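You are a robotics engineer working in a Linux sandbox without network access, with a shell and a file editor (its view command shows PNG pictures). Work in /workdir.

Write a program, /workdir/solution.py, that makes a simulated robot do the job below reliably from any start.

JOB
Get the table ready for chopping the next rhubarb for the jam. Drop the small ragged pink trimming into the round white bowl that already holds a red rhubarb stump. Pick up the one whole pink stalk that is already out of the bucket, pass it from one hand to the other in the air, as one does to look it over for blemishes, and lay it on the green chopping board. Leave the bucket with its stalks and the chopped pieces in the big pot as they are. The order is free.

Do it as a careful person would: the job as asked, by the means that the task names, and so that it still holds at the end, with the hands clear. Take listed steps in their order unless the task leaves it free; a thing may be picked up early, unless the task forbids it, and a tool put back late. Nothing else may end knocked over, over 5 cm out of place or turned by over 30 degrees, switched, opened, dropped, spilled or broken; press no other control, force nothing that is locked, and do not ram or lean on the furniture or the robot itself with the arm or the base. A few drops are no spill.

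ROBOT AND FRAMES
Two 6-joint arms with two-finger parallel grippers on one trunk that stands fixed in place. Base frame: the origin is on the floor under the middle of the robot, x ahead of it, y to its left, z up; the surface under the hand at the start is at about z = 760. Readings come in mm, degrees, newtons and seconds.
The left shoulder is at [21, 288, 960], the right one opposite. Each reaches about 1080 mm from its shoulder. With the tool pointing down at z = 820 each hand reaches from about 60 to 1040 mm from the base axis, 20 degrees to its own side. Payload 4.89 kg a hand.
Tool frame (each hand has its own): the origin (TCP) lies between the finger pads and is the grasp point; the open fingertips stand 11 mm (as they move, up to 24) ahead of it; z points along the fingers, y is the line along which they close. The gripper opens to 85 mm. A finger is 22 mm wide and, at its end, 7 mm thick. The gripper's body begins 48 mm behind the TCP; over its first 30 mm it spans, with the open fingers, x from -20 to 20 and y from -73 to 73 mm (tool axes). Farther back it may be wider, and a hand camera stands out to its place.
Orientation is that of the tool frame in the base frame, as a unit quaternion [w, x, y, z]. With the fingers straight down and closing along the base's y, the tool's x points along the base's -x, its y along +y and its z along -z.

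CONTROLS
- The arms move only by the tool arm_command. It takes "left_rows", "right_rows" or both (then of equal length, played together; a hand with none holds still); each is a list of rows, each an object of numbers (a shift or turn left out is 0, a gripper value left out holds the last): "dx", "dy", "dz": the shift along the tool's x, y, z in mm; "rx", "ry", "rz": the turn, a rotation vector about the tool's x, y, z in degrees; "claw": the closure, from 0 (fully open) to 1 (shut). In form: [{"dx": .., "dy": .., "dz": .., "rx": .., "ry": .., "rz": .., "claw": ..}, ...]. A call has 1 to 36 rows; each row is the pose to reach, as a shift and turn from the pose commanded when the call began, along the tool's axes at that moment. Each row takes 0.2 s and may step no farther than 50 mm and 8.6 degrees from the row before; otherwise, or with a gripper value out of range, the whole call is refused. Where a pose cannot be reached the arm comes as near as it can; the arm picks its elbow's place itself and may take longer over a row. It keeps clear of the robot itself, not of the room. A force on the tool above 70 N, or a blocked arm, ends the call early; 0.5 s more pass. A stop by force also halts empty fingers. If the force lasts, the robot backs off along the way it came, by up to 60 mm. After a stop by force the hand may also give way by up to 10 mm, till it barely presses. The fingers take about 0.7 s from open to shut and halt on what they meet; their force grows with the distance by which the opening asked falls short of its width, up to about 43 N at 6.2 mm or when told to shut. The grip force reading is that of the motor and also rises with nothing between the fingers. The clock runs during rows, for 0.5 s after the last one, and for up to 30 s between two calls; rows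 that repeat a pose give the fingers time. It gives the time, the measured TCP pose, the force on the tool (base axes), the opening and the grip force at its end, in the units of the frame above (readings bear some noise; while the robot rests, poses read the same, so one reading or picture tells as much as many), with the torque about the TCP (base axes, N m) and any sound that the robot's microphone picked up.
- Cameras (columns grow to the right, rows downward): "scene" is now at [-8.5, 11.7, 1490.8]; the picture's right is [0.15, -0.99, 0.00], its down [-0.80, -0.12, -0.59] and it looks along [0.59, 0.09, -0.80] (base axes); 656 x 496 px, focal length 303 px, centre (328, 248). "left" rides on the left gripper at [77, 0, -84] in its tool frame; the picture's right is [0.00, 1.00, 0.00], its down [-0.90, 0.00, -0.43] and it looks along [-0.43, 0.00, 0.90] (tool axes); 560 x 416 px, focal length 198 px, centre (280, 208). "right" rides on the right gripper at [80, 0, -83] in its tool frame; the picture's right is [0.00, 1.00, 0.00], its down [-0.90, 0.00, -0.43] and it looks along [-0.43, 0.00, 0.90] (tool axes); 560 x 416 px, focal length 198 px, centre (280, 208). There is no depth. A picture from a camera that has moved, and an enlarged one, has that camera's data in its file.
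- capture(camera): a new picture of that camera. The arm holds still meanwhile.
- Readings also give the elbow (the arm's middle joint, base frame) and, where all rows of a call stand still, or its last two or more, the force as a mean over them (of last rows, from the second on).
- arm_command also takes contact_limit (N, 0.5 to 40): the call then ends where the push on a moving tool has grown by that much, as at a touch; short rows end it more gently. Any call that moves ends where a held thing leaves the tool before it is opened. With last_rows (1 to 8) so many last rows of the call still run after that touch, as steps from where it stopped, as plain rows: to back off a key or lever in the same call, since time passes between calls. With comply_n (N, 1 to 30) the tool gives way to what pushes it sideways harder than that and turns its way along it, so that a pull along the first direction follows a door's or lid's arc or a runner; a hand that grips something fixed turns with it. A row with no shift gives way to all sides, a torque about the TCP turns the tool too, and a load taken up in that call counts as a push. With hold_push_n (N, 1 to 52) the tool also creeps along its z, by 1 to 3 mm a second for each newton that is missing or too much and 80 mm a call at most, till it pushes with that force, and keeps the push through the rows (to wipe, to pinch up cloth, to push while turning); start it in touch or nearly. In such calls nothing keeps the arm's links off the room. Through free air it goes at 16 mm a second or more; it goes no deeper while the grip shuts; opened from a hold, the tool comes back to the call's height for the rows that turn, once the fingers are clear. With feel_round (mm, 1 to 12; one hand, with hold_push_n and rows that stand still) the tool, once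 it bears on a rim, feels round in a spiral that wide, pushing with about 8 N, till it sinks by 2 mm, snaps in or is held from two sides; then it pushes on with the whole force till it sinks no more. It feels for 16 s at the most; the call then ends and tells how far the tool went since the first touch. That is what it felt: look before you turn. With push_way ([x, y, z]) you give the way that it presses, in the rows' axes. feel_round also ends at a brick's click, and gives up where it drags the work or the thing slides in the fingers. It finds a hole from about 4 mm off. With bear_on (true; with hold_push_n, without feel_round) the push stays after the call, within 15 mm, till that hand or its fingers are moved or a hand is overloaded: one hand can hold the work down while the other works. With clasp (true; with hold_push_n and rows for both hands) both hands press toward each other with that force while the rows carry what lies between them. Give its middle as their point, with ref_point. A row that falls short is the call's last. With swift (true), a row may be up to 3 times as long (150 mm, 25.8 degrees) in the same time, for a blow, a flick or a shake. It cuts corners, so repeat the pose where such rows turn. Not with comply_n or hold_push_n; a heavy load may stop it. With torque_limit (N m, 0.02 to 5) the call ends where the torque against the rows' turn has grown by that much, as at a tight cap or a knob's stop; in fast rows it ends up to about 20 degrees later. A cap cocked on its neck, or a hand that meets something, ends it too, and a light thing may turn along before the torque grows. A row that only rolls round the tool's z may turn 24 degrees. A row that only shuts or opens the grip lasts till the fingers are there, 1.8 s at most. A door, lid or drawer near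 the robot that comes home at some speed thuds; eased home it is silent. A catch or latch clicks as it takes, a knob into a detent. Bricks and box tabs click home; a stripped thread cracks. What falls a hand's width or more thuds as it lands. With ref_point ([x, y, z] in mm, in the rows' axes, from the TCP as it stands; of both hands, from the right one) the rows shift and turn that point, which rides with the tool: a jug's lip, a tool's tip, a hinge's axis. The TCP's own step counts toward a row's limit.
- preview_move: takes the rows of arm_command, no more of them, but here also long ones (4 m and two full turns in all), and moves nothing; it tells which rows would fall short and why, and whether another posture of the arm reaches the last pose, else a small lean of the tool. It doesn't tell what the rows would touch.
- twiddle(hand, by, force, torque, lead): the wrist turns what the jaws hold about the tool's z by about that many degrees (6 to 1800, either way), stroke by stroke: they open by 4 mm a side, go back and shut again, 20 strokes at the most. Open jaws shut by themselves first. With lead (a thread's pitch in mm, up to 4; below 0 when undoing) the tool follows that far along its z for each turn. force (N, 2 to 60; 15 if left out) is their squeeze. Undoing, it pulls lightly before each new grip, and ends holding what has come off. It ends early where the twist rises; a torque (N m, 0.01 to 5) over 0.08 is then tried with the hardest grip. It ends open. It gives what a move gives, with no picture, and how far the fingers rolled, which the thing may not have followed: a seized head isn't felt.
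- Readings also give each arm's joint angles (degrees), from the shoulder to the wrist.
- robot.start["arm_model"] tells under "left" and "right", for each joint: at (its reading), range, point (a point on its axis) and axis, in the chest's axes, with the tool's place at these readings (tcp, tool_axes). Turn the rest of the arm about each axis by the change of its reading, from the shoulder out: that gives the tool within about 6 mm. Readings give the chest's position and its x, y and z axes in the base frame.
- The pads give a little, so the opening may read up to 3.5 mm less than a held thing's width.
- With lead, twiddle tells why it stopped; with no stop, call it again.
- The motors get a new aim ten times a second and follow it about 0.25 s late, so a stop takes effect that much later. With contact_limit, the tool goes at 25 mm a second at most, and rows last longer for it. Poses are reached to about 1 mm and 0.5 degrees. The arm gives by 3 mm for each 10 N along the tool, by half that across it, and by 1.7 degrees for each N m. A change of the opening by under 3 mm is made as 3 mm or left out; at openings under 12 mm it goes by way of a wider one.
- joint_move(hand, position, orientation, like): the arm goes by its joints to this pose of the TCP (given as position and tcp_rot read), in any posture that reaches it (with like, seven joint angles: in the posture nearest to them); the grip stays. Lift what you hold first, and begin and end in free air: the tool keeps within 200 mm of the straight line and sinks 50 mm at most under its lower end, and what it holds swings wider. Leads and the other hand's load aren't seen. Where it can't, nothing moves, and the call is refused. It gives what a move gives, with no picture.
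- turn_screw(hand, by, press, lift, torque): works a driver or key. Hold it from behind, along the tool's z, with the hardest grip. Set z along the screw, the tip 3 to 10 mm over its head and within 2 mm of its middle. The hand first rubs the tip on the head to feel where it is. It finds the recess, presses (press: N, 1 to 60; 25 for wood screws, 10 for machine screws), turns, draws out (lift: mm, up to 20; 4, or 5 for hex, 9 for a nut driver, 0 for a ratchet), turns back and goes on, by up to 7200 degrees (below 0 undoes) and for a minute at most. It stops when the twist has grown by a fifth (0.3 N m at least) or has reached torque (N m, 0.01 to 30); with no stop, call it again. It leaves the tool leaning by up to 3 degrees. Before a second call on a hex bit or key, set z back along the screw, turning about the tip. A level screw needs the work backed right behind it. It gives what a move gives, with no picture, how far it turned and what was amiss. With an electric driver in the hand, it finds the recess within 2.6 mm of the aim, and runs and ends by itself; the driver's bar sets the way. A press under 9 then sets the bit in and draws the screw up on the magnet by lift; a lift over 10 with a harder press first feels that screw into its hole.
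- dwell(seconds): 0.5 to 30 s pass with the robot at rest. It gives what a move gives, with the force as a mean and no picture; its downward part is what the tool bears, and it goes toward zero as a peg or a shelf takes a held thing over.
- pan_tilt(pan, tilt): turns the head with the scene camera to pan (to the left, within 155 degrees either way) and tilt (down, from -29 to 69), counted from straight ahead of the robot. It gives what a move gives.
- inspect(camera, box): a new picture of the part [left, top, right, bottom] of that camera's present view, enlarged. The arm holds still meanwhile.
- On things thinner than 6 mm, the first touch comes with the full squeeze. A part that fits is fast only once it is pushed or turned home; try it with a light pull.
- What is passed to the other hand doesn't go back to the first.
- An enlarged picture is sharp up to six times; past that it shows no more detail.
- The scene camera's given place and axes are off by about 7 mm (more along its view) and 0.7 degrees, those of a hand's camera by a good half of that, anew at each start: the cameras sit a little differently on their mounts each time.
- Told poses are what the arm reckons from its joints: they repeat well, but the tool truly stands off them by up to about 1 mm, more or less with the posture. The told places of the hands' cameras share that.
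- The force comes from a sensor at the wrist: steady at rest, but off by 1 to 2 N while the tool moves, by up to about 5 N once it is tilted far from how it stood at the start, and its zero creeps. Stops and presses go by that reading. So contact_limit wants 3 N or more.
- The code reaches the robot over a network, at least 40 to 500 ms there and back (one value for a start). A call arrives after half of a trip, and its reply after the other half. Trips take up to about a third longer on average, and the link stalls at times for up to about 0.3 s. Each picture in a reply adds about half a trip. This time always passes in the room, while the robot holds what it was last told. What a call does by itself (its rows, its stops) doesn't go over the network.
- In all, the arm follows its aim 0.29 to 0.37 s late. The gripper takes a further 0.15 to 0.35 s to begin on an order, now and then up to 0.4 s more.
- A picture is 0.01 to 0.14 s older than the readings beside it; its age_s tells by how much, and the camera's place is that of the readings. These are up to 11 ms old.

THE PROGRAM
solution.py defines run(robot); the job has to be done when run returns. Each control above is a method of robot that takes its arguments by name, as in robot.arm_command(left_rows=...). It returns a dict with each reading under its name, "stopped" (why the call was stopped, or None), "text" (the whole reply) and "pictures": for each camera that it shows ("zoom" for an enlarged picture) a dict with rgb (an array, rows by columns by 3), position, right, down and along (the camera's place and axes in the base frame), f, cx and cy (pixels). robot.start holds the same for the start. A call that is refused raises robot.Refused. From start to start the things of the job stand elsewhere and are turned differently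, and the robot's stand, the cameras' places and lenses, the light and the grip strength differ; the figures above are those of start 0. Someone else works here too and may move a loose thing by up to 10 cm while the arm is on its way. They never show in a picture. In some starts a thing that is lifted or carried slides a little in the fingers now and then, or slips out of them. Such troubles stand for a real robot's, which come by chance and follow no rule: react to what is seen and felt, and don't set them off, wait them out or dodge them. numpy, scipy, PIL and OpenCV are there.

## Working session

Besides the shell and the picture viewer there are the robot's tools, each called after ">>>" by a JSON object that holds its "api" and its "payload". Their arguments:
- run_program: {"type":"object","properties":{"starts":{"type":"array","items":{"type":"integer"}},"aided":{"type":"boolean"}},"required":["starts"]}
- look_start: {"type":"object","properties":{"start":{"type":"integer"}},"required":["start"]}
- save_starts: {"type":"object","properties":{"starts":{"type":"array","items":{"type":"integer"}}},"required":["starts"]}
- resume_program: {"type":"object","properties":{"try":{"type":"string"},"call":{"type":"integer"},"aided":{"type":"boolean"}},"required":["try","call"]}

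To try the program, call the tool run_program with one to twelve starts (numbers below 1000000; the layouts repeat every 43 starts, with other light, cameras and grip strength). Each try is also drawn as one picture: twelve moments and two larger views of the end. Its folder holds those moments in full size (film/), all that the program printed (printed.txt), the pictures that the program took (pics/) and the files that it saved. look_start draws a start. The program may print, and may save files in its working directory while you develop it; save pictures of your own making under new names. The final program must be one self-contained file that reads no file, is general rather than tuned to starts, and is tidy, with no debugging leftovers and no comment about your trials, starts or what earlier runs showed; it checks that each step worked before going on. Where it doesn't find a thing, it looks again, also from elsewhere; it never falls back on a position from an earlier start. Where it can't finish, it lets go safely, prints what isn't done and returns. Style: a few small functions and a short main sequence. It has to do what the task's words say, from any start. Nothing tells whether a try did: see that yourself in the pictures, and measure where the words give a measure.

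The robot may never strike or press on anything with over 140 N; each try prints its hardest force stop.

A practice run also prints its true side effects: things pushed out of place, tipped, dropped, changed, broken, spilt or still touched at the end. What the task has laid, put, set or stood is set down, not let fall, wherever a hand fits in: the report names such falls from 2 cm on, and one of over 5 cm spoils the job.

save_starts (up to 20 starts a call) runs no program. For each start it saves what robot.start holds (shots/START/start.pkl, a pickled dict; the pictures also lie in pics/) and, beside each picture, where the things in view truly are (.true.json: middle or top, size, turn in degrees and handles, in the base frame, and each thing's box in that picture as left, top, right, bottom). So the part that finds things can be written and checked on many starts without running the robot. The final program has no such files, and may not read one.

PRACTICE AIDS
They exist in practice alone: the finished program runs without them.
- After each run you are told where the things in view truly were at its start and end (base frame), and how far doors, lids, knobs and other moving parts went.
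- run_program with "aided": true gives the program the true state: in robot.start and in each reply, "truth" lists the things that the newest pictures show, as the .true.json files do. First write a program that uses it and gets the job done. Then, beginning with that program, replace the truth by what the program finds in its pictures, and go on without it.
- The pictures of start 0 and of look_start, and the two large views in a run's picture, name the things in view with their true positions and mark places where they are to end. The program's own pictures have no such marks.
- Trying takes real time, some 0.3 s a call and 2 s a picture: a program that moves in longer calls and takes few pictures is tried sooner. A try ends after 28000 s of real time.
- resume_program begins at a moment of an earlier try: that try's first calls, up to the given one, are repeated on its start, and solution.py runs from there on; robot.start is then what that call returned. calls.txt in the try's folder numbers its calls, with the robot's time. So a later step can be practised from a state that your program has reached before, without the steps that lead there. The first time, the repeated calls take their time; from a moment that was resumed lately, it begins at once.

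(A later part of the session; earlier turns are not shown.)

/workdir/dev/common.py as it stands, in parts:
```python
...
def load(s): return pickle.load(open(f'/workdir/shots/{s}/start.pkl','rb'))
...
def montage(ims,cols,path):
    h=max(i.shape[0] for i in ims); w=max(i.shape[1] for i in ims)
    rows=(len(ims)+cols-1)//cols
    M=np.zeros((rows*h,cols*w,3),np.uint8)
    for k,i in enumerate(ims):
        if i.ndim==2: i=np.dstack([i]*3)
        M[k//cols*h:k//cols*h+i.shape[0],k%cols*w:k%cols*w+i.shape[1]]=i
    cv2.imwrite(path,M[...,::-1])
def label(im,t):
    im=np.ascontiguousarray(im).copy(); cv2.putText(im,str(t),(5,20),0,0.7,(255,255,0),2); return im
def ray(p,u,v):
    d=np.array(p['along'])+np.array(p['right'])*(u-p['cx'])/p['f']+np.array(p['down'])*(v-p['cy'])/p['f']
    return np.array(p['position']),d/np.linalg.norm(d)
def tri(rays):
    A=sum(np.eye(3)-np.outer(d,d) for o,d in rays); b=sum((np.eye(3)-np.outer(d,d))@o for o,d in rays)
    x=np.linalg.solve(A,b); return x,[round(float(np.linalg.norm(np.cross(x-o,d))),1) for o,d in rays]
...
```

View /workdir/v/a.png

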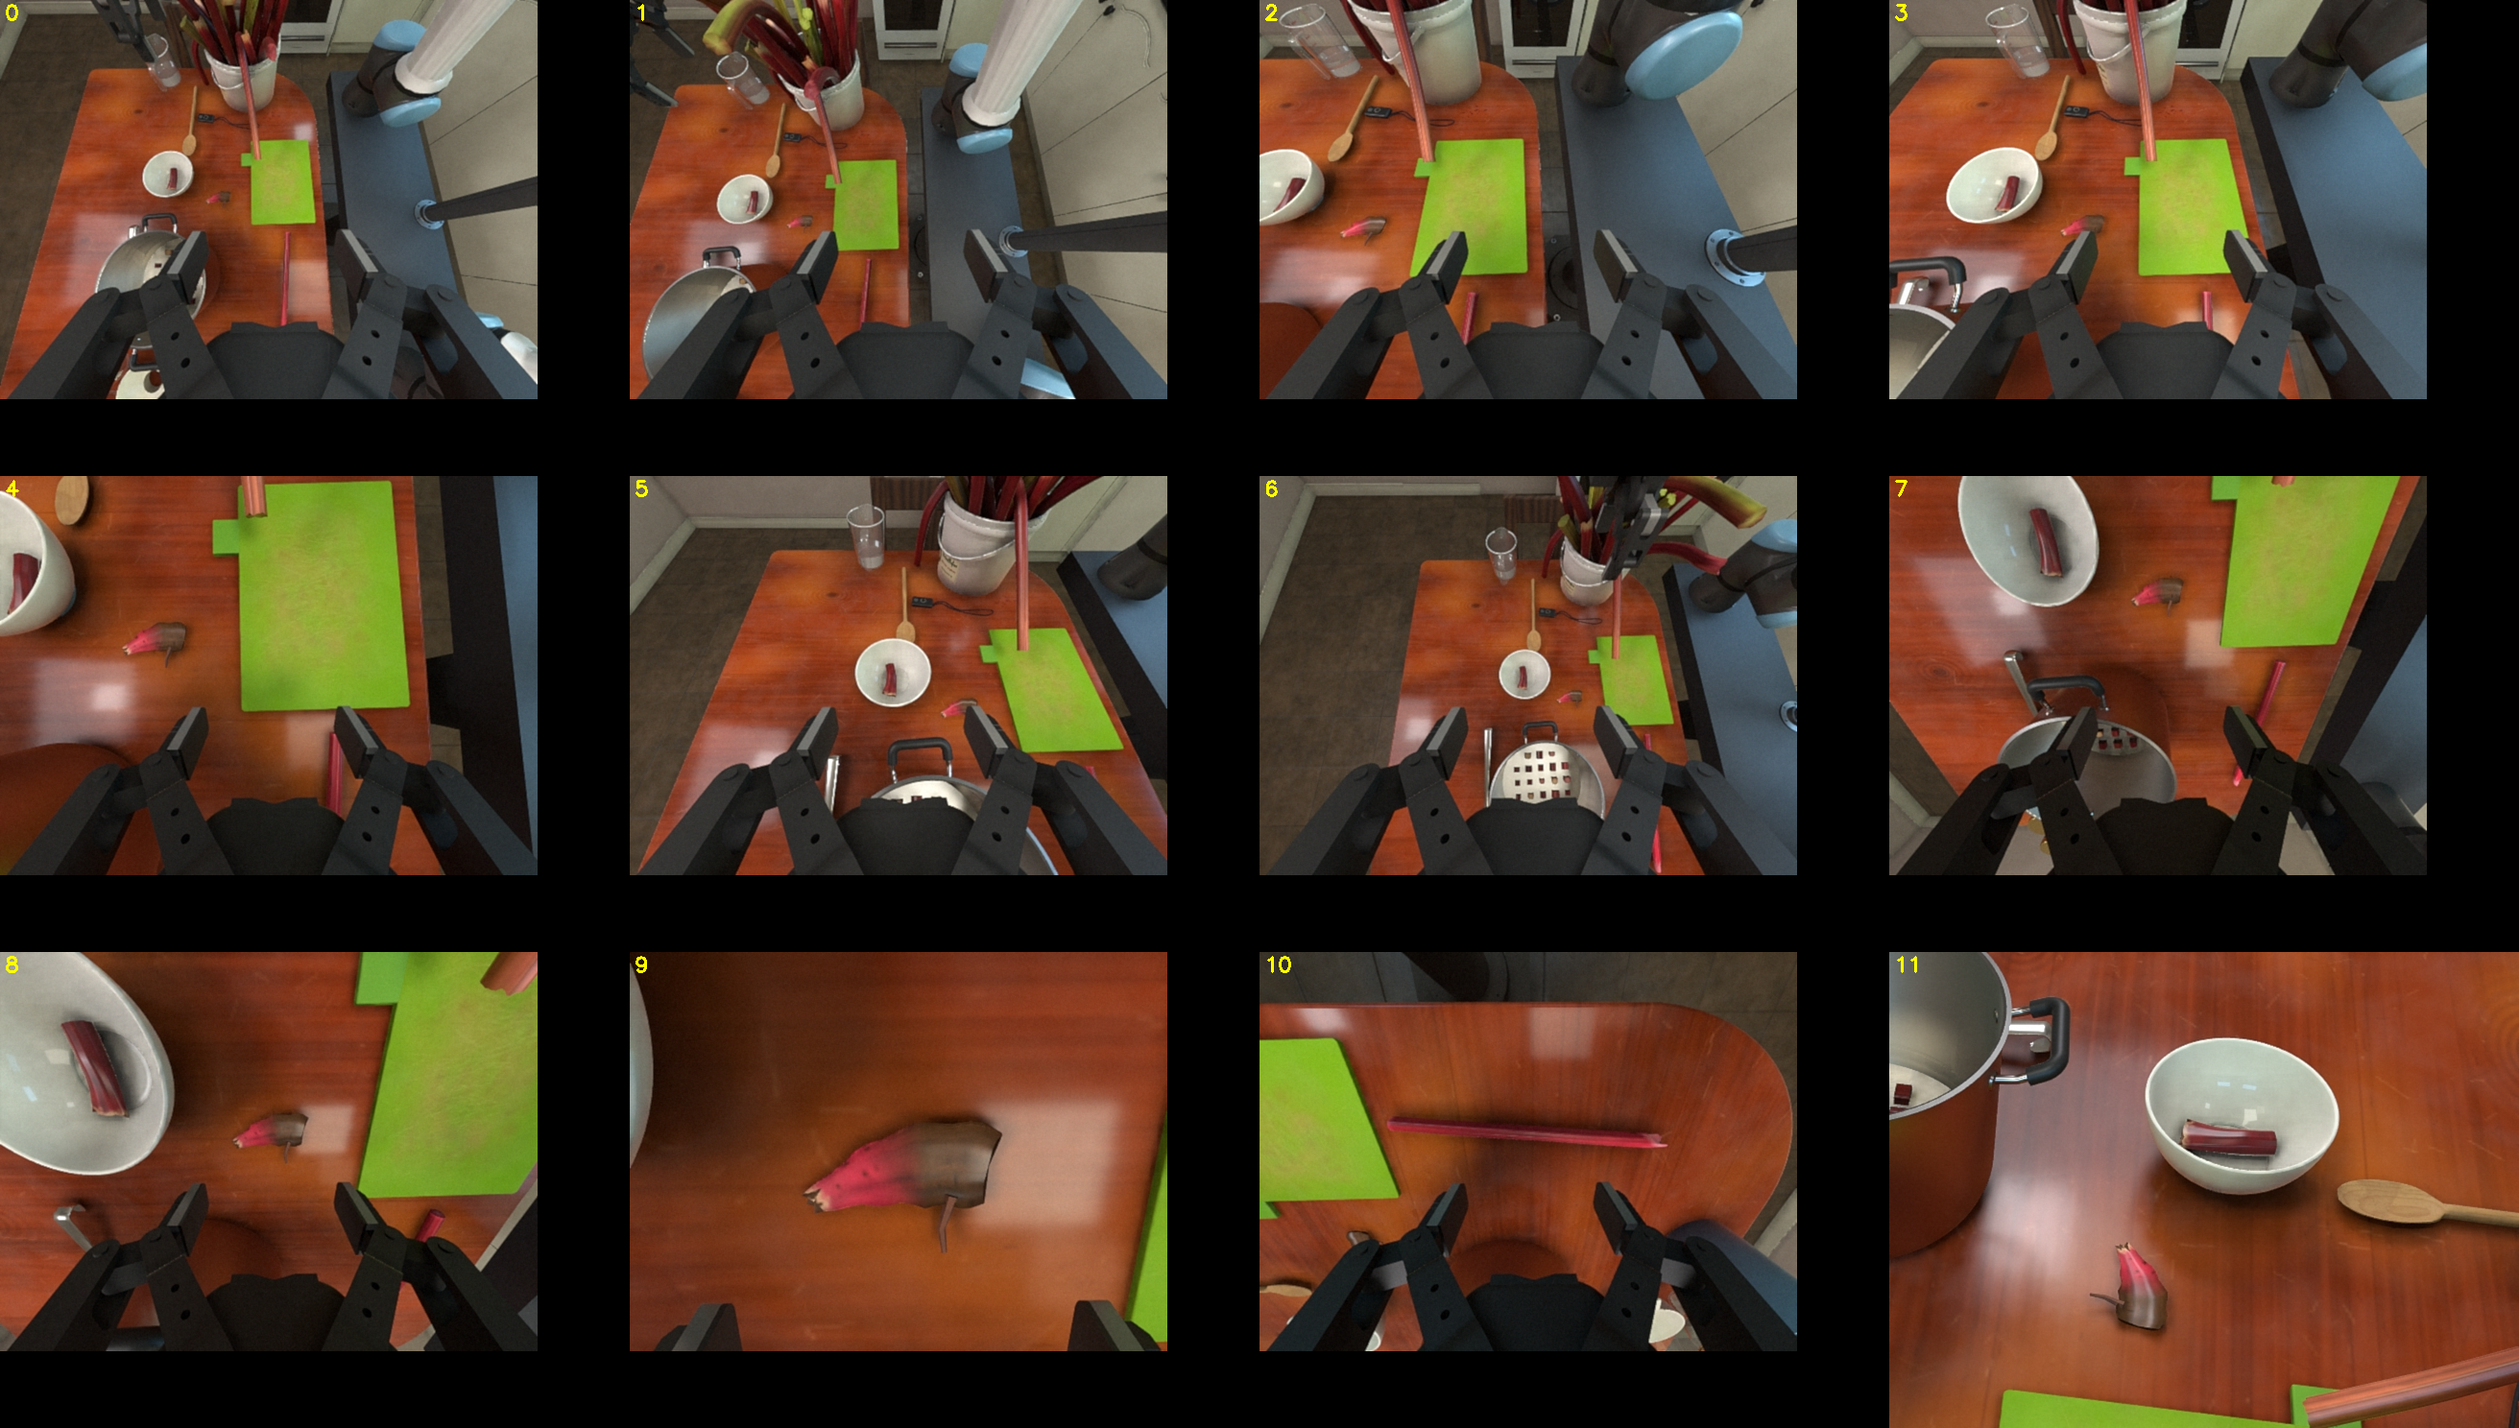

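```bash
cd /workdir/dev; python3 -c "
from common import *
P=[p[1] for p in pickle.load(open('../runs/003_start0/pics.pkl','rb'))]
S=load(0)['pictures']
print('green',tri([ray(P[1],95,46),ray(P[6],519,37),ray(S['scene'],510,141)]))
print('purple',tri([ray(P[1],192,94),ray(P[6],478,92),ray(S['scene'],503,211)]))
print('droop',tri([ray(P[2],175,163),ray(P[4],266,36),ray(P[5],410,178),ray(P[8],519,33)]))
montage([cv2.resize(P[i]['rgb'][:200,:],None,fx=2,fy=2,interpolation=cv2.INTER_CUBIC) for i in (0,1,5,6)],2,'../v/a.png')
"
```

```text
green (array([ 448.64431026, -207.52269502, 1205.68576739]), [4.7, 2.9, 1.9])
purple (array([ 390.41476222, -233.22311241, 1110.20322152]), [2.4, 2.4, 2.4])
droop (array([ 435.93265831, -180.01828669,  821.42345443]), [4.3, 3.0, 6.5, 8.2])
```

View /workdir/runs/003_start0/film.png

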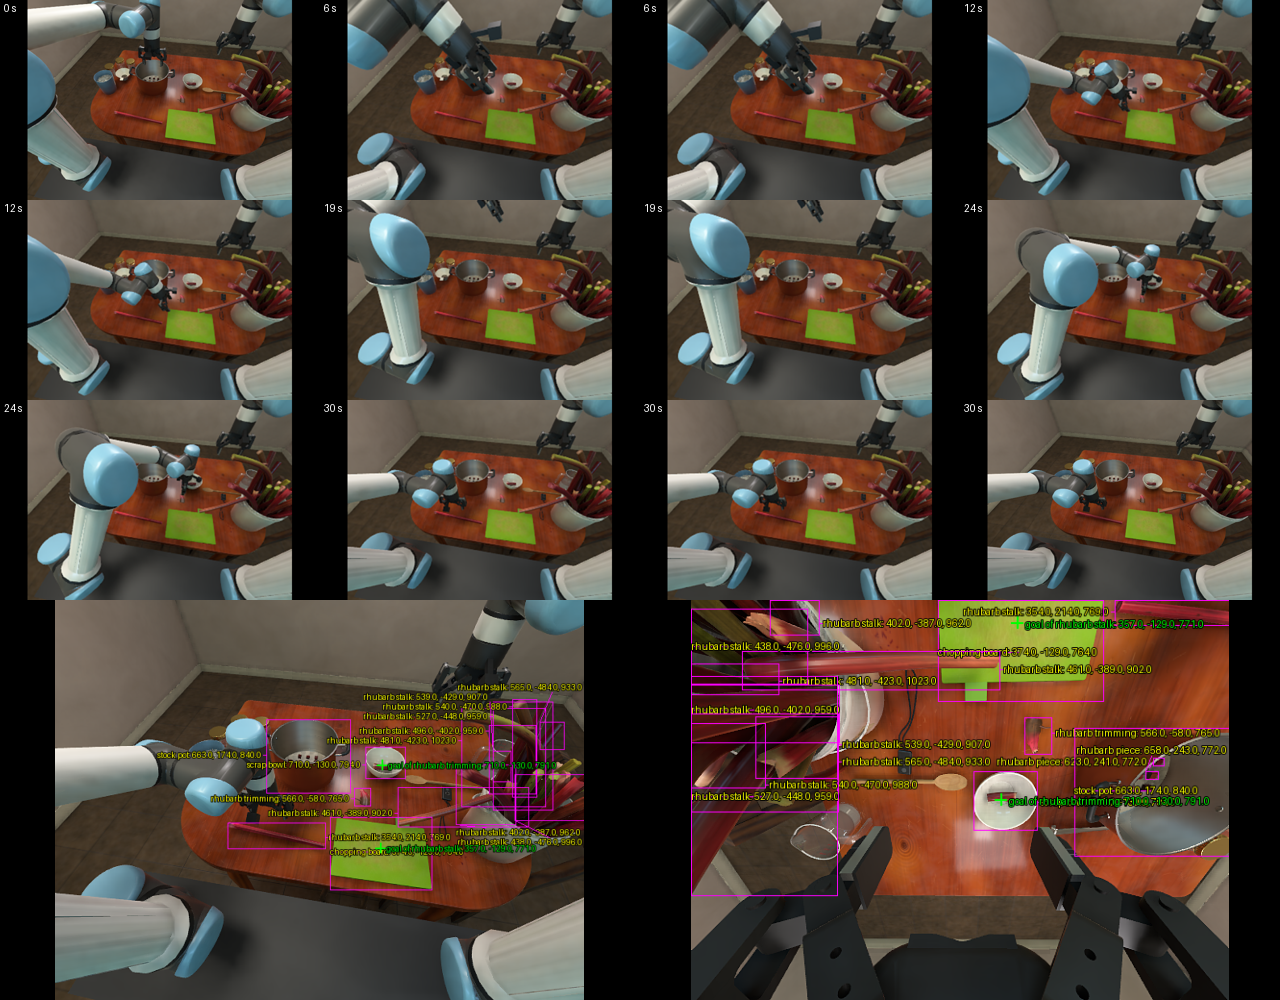

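```bash
cd /workdir; cat > solution.py <<'E'
import numpy as np, pickle
from scipy.spatial.transform import Rotation as Rot
DOWN=Rot.from_quat([0,1,0,0])
def att(yaw,lean=0): return Rot.from_euler('z',yaw,degrees=True)*DOWN*Rot.from_euler('y',lean,degrees=True)
def heading(a): return np.array([np.cos(np.radians(a)),np.sin(np.radians(a)),0])
class Hand:
    def __init__(s,robot,side): s.r=robot; s.side=side; s.last=robot.start; s.yaw=0; s.lean=0
    def pose(s):
        w,x,y,z=s.last[s.side+'_tcp_rot']; return np.array(s.last[s.side+'_position'],float),Rot.from_quat([x,y,z,w])
    def move(s,p=None,yaw=None,lean=None,gap=None,step=35,hold=0,**kw):
        p0,R0=s.pose(); p=p0 if p is None else np.array(p,float)
        yaw=s.yaw if yaw is None else yaw; lean=s.lean if lean is None else lean
        n=int(max(np.linalg.norm(p-p0)/step,np.hypot(yaw-s.yaw,lean-s.lean)/7))+1
        rows=[]
        for k in range(1,n+1+hold):
            t=min(k/n,1)
            d=R0.inv().apply((p-p0)*t); r=(R0.inv()*att(s.yaw+(yaw-s.yaw)*t,s.lean+(lean-s.lean)*t)).as_rotvec(degrees=True)
            rows.append(dict(zip(('dx','dy','dz','rx','ry','rz'),map(float,np.r_[d,r]))))
        if gap is not None: rows[0]['claw']=1-gap/85
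        s.last=L=s.r.arm_command(**{s.side+'_rows':rows},**kw); h=s.side
        s.yaw,s.lean=yaw,lean
        print(L['clock'],h,p.round(),round(yaw),'got',L[h+'_position'],'stop',L['stopped'],'F',L[h+'_ft_force'],'T',L[h+'_wrist_torque'],'gap',L[h+'_finger_gap'],L[h+'_finger_force'],[ (k,v) for k,v in L.items() if 'sound' in k or 'heard' in k])
        return L
    def grip(s,gap):
        s.last=L=s.r.arm_command(**{s.side+'_rows':[{'claw':1-gap/85}]}); h=s.side
        print(L['clock'],h,'grip',gap,'stop',L['stopped'],'F',L[h+'_ft_force'],'T',L[h+'_wrist_torque'],'gap',L[h+'_finger_gap'],L[h+'_finger_force'])
def find(robot,cam,name):
    r=robot.capture(camera=cam)
    T=r['truth']; T=T['things'] if isinstance(T,dict) else T
    c=[t for t in T if t['name']==name and (name!='rhubarb stalk' or t['size'][0]==341)]
    if c: print('   truth',r['clock'],cam,name,c[0]['centre'],c[0]['yaw'],c[0]['tilt'],c[0]['foot_top_z']); return np.array(c[0]['centre']),c[0]['yaw']
    print('   not seen',name)
def run(robot):
    L,R=Hand(robot,'left'),Hand(robot,'right')
    L.move([400,480,1200])
    robot.pan_tilt(pan=0,tilt=55)
    bowl,_=find(robot,'scene','scrap bowl')
    bucket=bowl+[-240,-360,0]
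    p=R.pose()[0]; d=p-bucket; d[2]=0; d/=np.linalg.norm(d)
    R.move(p+d*60); R.move(p+d*130+[0,0,60]); R.move(R.pose()[0]*[1,1,0]+[0,0,1320]); R.move([250,-250,1320])
    c,yaw=find(robot,'scene','rhubarb trimming')
    L.move([c[0]-60,c[1]+150,1080])
    for _ in range(2):
        g=c+10*heading(yaw); y=(yaw+90+90)%180-90
        L.move([g[0],g[1],950],y,15)
        c,yaw=find(robot,'left','rhubarb trimming')
    g=c+10*heading(yaw); y=(yaw+90+90)%180-90
    L.move([g[0],g[1],860],y,15,gap=58)
    c,yaw=find(robot,'left','rhubarb trimming'); g=c+10*heading(yaw); y=(yaw+90+90)%180-90
    g=g+heading(y)*6
    L.move([g[0],g[1],805],y,15)
    find(robot,'left','rhubarb trimming')
    L.move([g[0],g[1],775],contact_limit=4,step=4); print(L.last['text'])
    L.move(L.pose()[0]+[0,0,4]); L.grip(0); find(robot,'left','rhubarb trimming')
    L.move([g[0],g[1],890],step=25); find(robot,'left','rhubarb trimming')
    bowl,_=find(robot,'scene','scrap bowl')
    L.move([bowl[0]+6*heading(y)[0],bowl[1]+6*heading(y)[1],890],step=25); find(robot,'left','scrap bowl')
    L.move(L.pose()[0]*[1,1,0]+[0,0,828],contact_limit=4); L.grip(58)
    L.move(L.pose()[0]*[1,1,0]+[0,0,950]); L.grip(85); find(robot,'left','rhubarb trimming')
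    L.move(L.pose()[0]*[1,1,0]+[0,0,1050])
    L.move([400,480,1200],-90,0)
    c,yaw=find(robot,'scene','rhubarb stalk')
    R.move([330,100,1300],60)
    for z in (1000,910):
        y=yaw%180; g=c-45*heading(y)
        R.move([g[0],g[1],z],y)
        c,yaw=find(robot,'right','rhubarb stalk')
    y=yaw%180; g=c-45*heading(y)
    R.move([g[0],g[1],810],y,gap=55); find(robot,'right','rhubarb stalk')
    R.move([g[0],g[1],775],contact_limit=4,step=4); R.move(R.pose()[0]+[0,0,5]); R.grip(0); zg=R.pose()[0][2]
    find(robot,'right','rhubarb stalk')
    R.move([g[0],g[1],880],step=20); find(robot,'right','rhubarb stalk')
    board,byaw=find(robot,'scene','chopping board')
    H=np.array([board[0],130,880])
    R.move(H,90,step=20); find(robot,'scene','rhubarb stalk')
    G=H+[0,100,0]
    L.move(G+[0,60,130],-90,-15); find(robot,'left','rhubarb stalk'); find(robot,'scene','rhubarb stalk')
    L.move(G+[0,5,50],gap=60);find(robot,'left','rhubarb stalk')
    L.move(G+[0,0,2],contact_limit=4); find(robot,'left','rhubarb stalk'); L.grip(0); find(robot,'scene','rhubarb stalk')
    R.grip(60); R.move(H+[0,0,80]); find(robot,'scene','rhubarb stalk')
    R.move([330,50,1300],60,gap=85); R.move([250,-250,1320],0)
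    find(robot,'scene','rhubarb stalk')
    board,byaw=find(robot,'scene','chopping board')
    b=board+17*heading(byaw+90); a=(byaw%180)-33 if 45<byaw%180<135 else ((byaw+90)%180-90)+33
    g=b+55*heading(a)
    L.move([g[0],g[1],870],a-180,step=20); find(robot,'left','rhubarb stalk')
    L.move([g[0],g[1],815],step=15);find(robot,'scene','rhubarb stalk')
    L.move([g[0],g[1],780],contact_limit=4,step=4); find(robot,'left','rhubarb stalk'); L.grip(50)
    L.move([g[0],g[1],920]); L.move([400,480,1200],-90,0,gap=85); find(robot,'scene','rhubarb stalk')
E
```

```text
(no output)
```

>>> {"api": "run_program", "payload": {"starts": [0], "aided": true}}

```text
start 0: the program crashed; ended at 5 s after 3 calls; force stops 0; side effects: none; picture: runs/004_start0/film.png
truly, at the start (base frame, mm): rhubarb trimming middle [566.0, -58.0, 765.0], turned -83.0 degrees; scrap bowl middle [710.0, -130.0, 794.0], turned 90.0 degrees; rhubarb stalk middle [354.0, 214.0, 769.0], turned 86.0 degrees; chopping board middle [374.0, -129.0, 764.0], turned 91.0 degrees; rhubarb stalk middle [481.0, -423.0, 1023.0], turned 97.0 degrees; rhubarb stalk middle [496.0, -402.0, 959.0], turned 40.0 degrees; stock pot middle [663.0, 174.0, 840.0], turned 94.0 degrees; rhubarb stalk middle [527.0, -448.0, 959.0], turned -9.0 degrees; rhubarb stalk middle [540.0, -470.0, 988.0], turned 88.0 degrees; rhubarb stalk middle [402.0, -387.0, 962.0], turned 91.0 degrees; rhubarb piece middle [628.0, 171.0, 775.0], turned 90.0 degrees; rhubarb piece middle [631.0, 136.0, 773.0], turned 90.0 degrees; rhubarb piece middle [633.0, 101.0, 773.0], turned 90.0 degrees; rhubarb stalk middle [539.0, -429.0, 907.0], turned 7.0 degrees; rhubarb piece middle [626.0, 206.0, 772.0], turned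 90.0 degrees; rhubarb stalk middle [461.0, -389.0, 902.0], turned 95.0 degrees
truly, at the end (base frame, mm): rhubarb trimming middle [566.0, -58.0, 765.0], turned -83.0 degrees; scrap bowl middle [710.0, -130.0, 794.0], turned 90.0 degrees; rhubarb stalk middle [354.0, 214.0, 769.0], turned 86.0 degrees; chopping board middle [374.0, -129.0, 764.0], turned 91.0 degrees; rhubarb stalk middle [481.0, -423.0, 1023.0], turned 97.0 degrees; rhubarb stalk middle [496.0, -402.0, 959.0], turned 40.0 degrees; rhubarb stalk middle [527.0, -448.0, 959.0], turned -9.0 degrees; rhubarb stalk middle [540.0, -470.0, 988.0], turned 88.0 degrees; rhubarb stalk middle [402.0, -387.0, 962.0], turned 91.0 degrees; rhubarb stalk middle [539.0, -429.0, 907.0], turned 7.0 degrees; rhubarb stalk middle [461.0, -389.0, 902.0], turned 95.0 degrees; rhubarb stalk middle [438.0, -476.0, 996.0], turned 163.0 degrees; rhubarb stalk middle [565.0, -484.0, 933.0], turned -31.0 degrees; rhubarb stalk middle [471.0, -473.0, 934.0], turned 119.0 degrees; rhubarb stalk middle [497.0, -465.0, 913.0], turned -7.0 degrees; rhubarb stalk middle [387.0, -470.0, 1001.0], turned 152.0 degrees
3.1 left [ 400.  480. 1200.] 0 got [399.8, 479.4, 1200.5] stop None F [-0.4, 0.0, 0.0] T [0.0, -0.06, 0.0] gap 85.2 0.0 []
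Traceback (most recent call last):
  File "solution.py", line 37, in run
    bowl,_=find(robot,'scene','scrap bowl')
           ~~~~^^^^^^^^^^^^^^^^^^^^^^^^^^^^
  File "solution.py", line 31, in find
    if c: print('   truth',r['clock'],cam,name,c[0]['centre'],c[0]['yaw'],c[0]['tilt'],c[0]['foot_top_z']); return np.array(c[0]['centre']),c[0]['yaw']
                           ~^^^^^^^^^
KeyError: 'clock'
```

```bash
cd /workdir; sed -i "s/r\['clock'\],cam/cam/" solution.py; python3 -c "
import pickle
print(pickle.load(open('runs/003_start0/pics.pkl','rb'))[0][2].keys(),pickle.load(open('runs/003_start0/pics.pkl','rb'))[0][2]['text'])"
```

```text
dict_keys(['stopped', 'text', 'taken', 'truth']) taken
```

>>> {"api": "run_program", "payload": {"starts": [0], "aided": true}}

```text
start 0: the program ran to its end; ended at 104 s after 76 calls; force stops 0; side effects: none; picture: runs/005_start0/film.png
truly, at the start (base frame, mm): rhubarb trimming middle [566.0, -58.0, 765.0], turned -83.0 degrees; scrap bowl middle [710.0, -130.0, 794.0], turned 90.0 degrees; rhubarb stalk middle [354.0, 214.0, 769.0], turned 86.0 degrees; chopping board middle [374.0, -129.0, 764.0], turned 91.0 degrees; rhubarb stalk middle [481.0, -423.0, 1023.0], turned 97.0 degrees; rhubarb stalk middle [496.0, -402.0, 959.0], turned 40.0 degrees; stock pot middle [663.0, 174.0, 840.0], turned 94.0 degrees; rhubarb stalk middle [527.0, -448.0, 959.0], turned -9.0 degrees; rhubarb stalk middle [540.0, -470.0, 988.0], turned 88.0 degrees; rhubarb stalk middle [402.0, -387.0, 962.0], turned 91.0 degrees; rhubarb piece middle [628.0, 171.0, 775.0], turned 90.0 degrees; rhubarb piece middle [631.0, 136.0, 773.0], turned 90.0 degrees; rhubarb piece middle [633.0, 101.0, 773.0],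 turned 90.0 degrees; rhubarb stalk middle [539.0, -429.0, 907.0], turned 7.0 degrees; rhubarb piece middle [626.0, 206.0, 772.0], turned 90.0 degrees; rhubarb stalk middle [461.0, -389.0, 902.0], turned 95.0 degrees
truly, at the end (base frame, mm): rhubarb trimming middle [707.0, -113.0, 790.0], turned -86.0 degrees; scrap bowl middle [710.0, -130.0, 794.0], turned 90.0 degrees; rhubarb stalk middle [358.0, -130.0, 777.0], turned 59.0 degrees; chopping board middle [374.0, -129.0, 764.0], turned 91.0 degrees; rhubarb stalk middle [402.0, -387.0, 962.0], turned 91.0 degrees; rhubarb stalk middle [481.0, -423.0, 1023.0], turned 97.0 degrees; rhubarb stalk middle [387.0, -470.0, 1001.0], turned 152.0 degrees; sugar tub middle [560.0, 500.0, 833.0], turned 50.0 degrees; rhubarb stalk middle [377.0, -461.0, 967.0], turned 109.0 degrees; rhubarb stalk middle [438.0, -476.0, 996.0], turned 163.0 degrees; rhubarb stalk middle [379.0, -516.0, 991.0], turned 134.0 degrees
truly, parts that move: shutter button slides from 0 (shut) to 2 (open) mm: -0 at the start, -0 to -0 on the way, -0 at the end
] 90.0 1 [852.0, 877.0]
   truth scene rhubarb stalk [375.0, 175.0, 864.0] 90.0 1 [852.0, 877.0]
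71.9 left [374. 235. 930.] -90 got [373.4, 235.0, 929.9] stop None F [-0.5, -0.3, 0.4] T [0.05, -0.07, 0.03] gap 60.4 0.0 []
   truth left rhubarb stalk [374.0, 175.0, 864.0] 90.0 1 [852.0, 876.0]
75.0 left [374. 230. 882.] -90 got [374.5, 230.2, 882.4] stop None F [0.2, -0.2, 0.3] T [0.05, 0.03, 0.02] gap 60.4 0.1 []
   truth left rhubarb stalk [374.0, 175.0, 864.0] 90.0 1 [852.0, 876.0]
77.3 left grip 0 stop None F [-0.8, -0.9, 0.4] T [0.34, -0.14, -0.15] gap 16.8 42.6
   truth scene rhubarb stalk [374.0, 175.0, 864.0] 90.0 1 [852.0, 876.0]
79.3 right grip 60 stop None F [-0.3, 0.3, -0.1] T [-0.02, -0.04, 0.01] gap 60.4 0.0
80.7 right [374. 130. 960.] 90 got [373.7, 129.7, 960.3] stop None F [-0.3, -0.1, -0.9] T [0.04, -0.07, 0.0] gap 60.4 0.1 []
   truth scene rhubarb stalk [375.0, 175.0, 864.0] 91.0 1 [851.0, 876.0]
84.2 right [ 330.   50. 1300.] 60 got [329.9, 49.7, 1299.5] stop None F [0.1, 0.5, -0.5] T [-0.03, -0.01, 0.0] gap 85.2 0.0 []
86.8 right [ 250. -250. 1320.] 0 got [249.6, -250.2, 1319.8] stop None F [0.0, 0.4, -0.4] T [-0.06, 0.0, 0.02] gap 85.2 0.1 []
   truth scene rhubarb stalk [375.0, 175.0, 864.0] 91.0 1 [851.0, 876.0]
   truth scene chopping board [374.0, -129.0, 764.0] 91.0 0 [760.0, 768.0]
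91.5 left [386. -83. 870.] -122 got [389.0, -83.1, 868.3] stop None F [-0.2, -0.1, -0.2] T [0.05, -0.04, 0.01] gap 16.8 43.1 []
   truth left rhubarb stalk [361.0, -130.0, 849.0] 60.0 1 [835.0, 863.0]
93.5 left [386. -83. 815.] -122 got [386.8, -82.5, 814.6] stop None F [-0.2, 0.4, 0.0] T [0.0, -0.05, 0.04] gap 16.8 42.8 []
   truth scene rhubarb stalk [358.0, -129.0, 796.0] 59.0 1 [784.0, 809.0]
95.9 left [386. -83. 780.] -122 got [386.7, -82.2, 795.1] stop stopped in row 7 (left hand): the force on the tool changed by as much as was asked; the commanded pose now lies on the row's line, as far along as the tool got F [-0.4, 0.3, 0.9] T [-0.14, -0.01, 0.03] gap 16.8 42.3 []
   truth left rhubarb stalk [358.0, -130.0, 777.0] 59.0 1 [765.0, 789.0]
97.9 left grip 50 stop None F [-0.9, 0.1, 0.3] T [-0.02, -0.13, 0.04] gap 49.6 0.1
99.5 left [386. -83. 920.] -122 got [386.2, -82.1, 919.8] stop None F [-0.9, -0.4, 0.1] T [0.07, -0.12, 0.01] gap 49.6 0.1 []
104.0 left [ 400.  480. 1200.] -90 got [400.5, 478.9, 1202.1] stop None F [-0.1, 0.2, -0.3] T [-0.02, -0.04, 0.0] gap 85.2 0.0 []
   truth scene rhubarb stalk [358.0, -130.0, 777.0] 59.0 0 [765.0, 789.0]
```

```bash
cd /workdir; head -68 runs/005_start0/printed.txt | cut -c1-250; cat >> dev/common.py <<'E'
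def runpics(run):
    out=[]
    for f in sorted(glob.glob(f'/workdir/runs/{run}/pics/*.png')):
        p=json.load(open(f[:-4]+'.json')); p={k:(np.array(v) if isinstance(v,list) else v) for k,v in p.items()}
        p['rgb']=cv2.imread(f)[...,::-1].copy(); p['name']=os.path.basename(f)[:-4]; out.append(p)
    return out
def show(ps,cols,path='/workdir/v/a.png',w=420):
    montage([label(cv2.resize(p['rgb'],(w,int(w*.75)),interpolation=cv2.INTER_AREA),p['name']) for p in ps],cols,path)
E
cd dev; python3 -c "
from common import *
show(runpics('005_start0')[3:],5)"
```

```text
3.1 left [ 400.  480. 1200.] 0 got [399.7, 479.3, 1200.1] stop None F [-0.3, 0.2, -0.2] T [-0.03, -0.05, 0.0] gap 85.2 0.0 []
   truth scene scrap bowl [710.0, -130.0, 794.0] 90.0 0 [760.0, 828.0]
6.0 right [ 606. -180. 1147.] 0 got [605.4, -179.8, 1147.4] stop None F [0.1, -0.4, 0.0] T [0.06, 0.0, 0.02] gap 85.2 0.2 []
7.3 right [ 634. -116. 1207.] 0 got [634.0, -116.2, 1206.9] stop None F [0.2, -0.1, -0.1] T [0.06, -0.01, -0.01] gap 85.2 0.0 []
9.1 right [ 634. -116. 1320.] 0 got [634.4, -116.8, 1320.3] stop None F [-0.2, 0.1, -0.1] T [-0.01, -0.03, -0.01] gap 85.2 0.1 []
12.3 right [ 250. -250. 1320.] 0 got [250.1, -250.3, 1321.8] stop None F [0.0, -0.1, 0.0] T [0.01, -0.02, 0.0] gap 85.2 0.1 []
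   truth scene rhubarb trimming [566.0, -58.0, 765.0] -83.0 3 [758.0, 772.0]
15.9 left [ 506.   92. 1080.] 0 got [506.4, 93.1, 1078.1] stop None F [-0.1, 0.1, 0.3] T [-0.02, -0.03, 0.0] gap 85.2 0.1 []
18.1 left [567. -68. 950.] 7 got [567.8, -67.9, 950.2] stop None F [0.0, -0.1, -0.4] T [0.01, 0.03, -0.01] gap 85.2 0.1 []
   truth left rhubarb trimming [566.0, -58.0, 765.0] -83.0 3 [758.0, 772.0]
19.4 left [567. -68. 950.] 7 got [567.9, -67.6, 950.0] stop None F [-0.3, 0.3, -0.9] T [-0.05, 0.0, 0.01] gap 85.2 0.0 []
   truth left rhubarb trimming [566.0, -58.0, 765.0] -83.0 3 [758.0, 772.0]
21.1 left [567. -68. 860.] 7 got [567.1, -69.0, 859.7] stop None F [-0.4, 0.0, -0.7] T [0.0, -0.04, 0.0] gap 58.4 0.0 []
   truth left rhubarb trimming [566.0, -58.0, 765.0] -83.0 3 [758.0, 772.0]
22.6 left [573. -67. 805.] 7 got [572.5, -66.7, 805.0] stop None F [-0.2, -0.3, 0.0] T [0.03, -0.03, -0.02] gap 58.4 0.1 []
   truth left rhubarb trimming [566.0, -58.0, 765.0] -83.0 3 [758.0, 772.0]
25.3 left [573. -67. 775.] 7 got [573.9, -67.4, 781.5] stop stopped in row 8 (left hand): the force on the tool changed by as much as was asked; the commanded pose now lies on the row's line, as far along as the tool got F [-0.9, -0.5, 0.9] T [0.08, 
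clock: 25.3
left_position: [573.9, -67.4, 781.5]
left_tcp_rot: [-0.13, -0.06, 0.99, -0.008]
left_ft_force: [-0.9, -0.5, 0.9]
left_wrist_torque: [0.08, -0.06, -0.01]
left_finger_gap: 58.4
left_finger_force: 0.3
left_joint angles: [29.5, 47.0, 0.0, 76.0, 110.9, 81.1, 35.5]
left_elbow: [326.9, 260.9, 1250.0]
right_position: [250.1, -250.3, 1321.8]
right_tcp_rot: [-0.003, 0.0, 1.0, -0.002]
right_ft_force: [-0.4, 0.0, 0.1]
right_wrist_torque: [0.0, -0.07, 0.0]
right_finger_gap: 85.2
right_finger_force: 0.1
right_joint angles: [10.2, -28.0, 0.0, 82.2, 53.9, 90.2, 10.3]
right_elbow: [-137.0, -449.1, 1335.1]
left joints allow a turn about the tool's z of: [210.0, -140.0]
chest position: [-0.1, 0.1, 960.0]
chest axes: [[1.0, 0.0, 0.0], [0.0, 1.0, 0.0], [0.0, 0.0, 1.0]]
head pan, tilt: [0.0, 54.9]
stopped in row 8 (left hand): the force on the tool changed by as much as was asked; the commanded pose now lies on the row's line, as far along as the tool got
26.3 left [574. -67. 786.] 7 got [573.8, -67.3, 785.5] stop None F [-0.2, -0.2, -0.4] T [0.04, -0.01, -0.01] gap 58.4 0.1 []
28.1 left grip 0 stop None F [-0.1, -1.2, 6.5] T [-0.16, 0.03, 0.04] gap 5.6 41.0
   truth left rhubarb trimming [573.0, -70.0, 784.0] -156.0 84 [741.0, 827.0]
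30.2 left [573. -67. 890.] 7 got [571.9, -66.5, 886.4] stop None F [0.4, 0.0, -0.7] T [-0.01, 0.07, -0.02] gap 5.6 41.2 []
   truth left rhubarb trimming [570.0, -68.0, 882.0] -158.0 85 [839.0, 924.0]
   truth scene scrap bowl [710.0, -130.0, 794.0] 90.0 0 [760.0, 828.0]
33.1 left [ 716. -129.  890.] 7 got [716.0, -129.9, 889.7] stop None F [-0.5, -0.1, 0.6] T [0.0, -0.08, -0.01] gap 5.6 41.1 []
   truth left scrap bowl [710.0, -130.0, 794.0] 90.0 0 [760.0, 828.0]
36.7 left [ 716. -130.  828.] 7 got [715.9, -129.4, 827.6] stop None F [-0.2, 0.0, -0.3] T [-0.01, -0.03, -0.02] gap 5.6 41.0 []
38.3 left grip 58 stop None F [-0.2, -0.4, 0.0] T [0.05, -0.03, -0.02] gap 58.0 0.0
39.9 left [ 716. -129.  950.] 7 got [714.3, -128.2, 919.3] stop None F [-0.2, 0.1, -0.6] T [-0.02, -0.02, -0.01] gap 58.0 0.1 []
41.3 left grip 85 stop None F [-0.7, 0.2, -0.2] T [-0.04, -0.11, 0.0] gap 85.2 0.0
   truth left rhubarb trimming [707.0, -113.0, 790.0] -86.0 24 [765.0, 815.0]
42.7 left [ 714. -128. 1050.] 7 got [713.0, -127.0, 929.5] stop None F [-0.9, -0.5, -1.2] T [0.06, -0.09, -0.03] gap 85.2 0.0 []
47.8 left [ 400.  480. 1200.] -90 got [397.4, 477.4, 1203.1] stop None F [0.0, -0.3, -0.3] T [0.06, -0.01, 0.0] gap 85.2 0.1 []
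   truth scene rhubarb stalk [354.0, 214.0, 769.0] 86.0 0 [757.0, 781.0]
51.1 right [ 330.  100. 1300.] 60 got [329.7, 99.7, 1299.2] stop None F [0.0, -0.6, 0.1] T [0.1, -0.01, 0.01] gap 85.2 0.0 []
53.7 right [ 351.  169. 1000.] 86 got [350.3, 169.5, 999.9] stop None F [-0.2, 0.0, 0.3] T [0.01, -0.04, 0.02] gap 85.2 0.0 []
   truth right rhubarb stalk [354.0, 214.0, 769.0] 86.0 0 [757.0, 781.0]
55.4 right [351. 169. 910.] 86 got [350.6, 169.0, 910.2] stop None F [-0.3, 0.1, 0.3] T [0.02, -0.05, 0.0] gap 85.2 0.0 []
   truth right rhubarb stalk [354.0, 214.0, 769.0] 86.0 0 [757.0, 781.0]
57.1 right [351. 169. 810.] 86 got [351.2, 168.9, 810.3] stop None F [-0.3, 0.3, 0.1] T [-0.03, -0.03, -0.01] gap 55.2 0.1 []
   truth right rhubarb stalk [354.0, 214.0, 769.0] 86.0 0 [757.0, 781.0]
60.1 right [351. 169. 775.] 86 got [350.5, 169.3, 779.7] stop stopped in row 9 (right hand): the force on the tool changed by as much as was asked; the commanded pose now lies on the row's line, as far along as the tool got F [-0.4, 0.0, 1.3] T [0.01
61.1 right [350. 169. 785.] 86 got [350.3, 169.1, 784.7] stop None F [-0.2, 0.2, -0.4] T [-0.02, 0.0, 0.03] gap 55.2 0.1 []
63.0 right grip 0 stop None F [-0.2, 0.5, -0.3] T [-0.08, -0.01, 0.02] gap 16.8 42.7
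   truth right rhubarb stalk [354.0, 214.0, 769.0] 86.0 1 [757.0, 781.0]
65.1 right [351. 169. 880.] 86 got [351.4, 169.1, 880.3] stop None F [-0.2, 0.1, -1.2] T [-0.03, -0.04, 0.0] gap 16.8 43.3 []
   truth right rhubarb stalk [355.0, 214.0, 865.0] 86.0 1 [852.0, 877.0]
```

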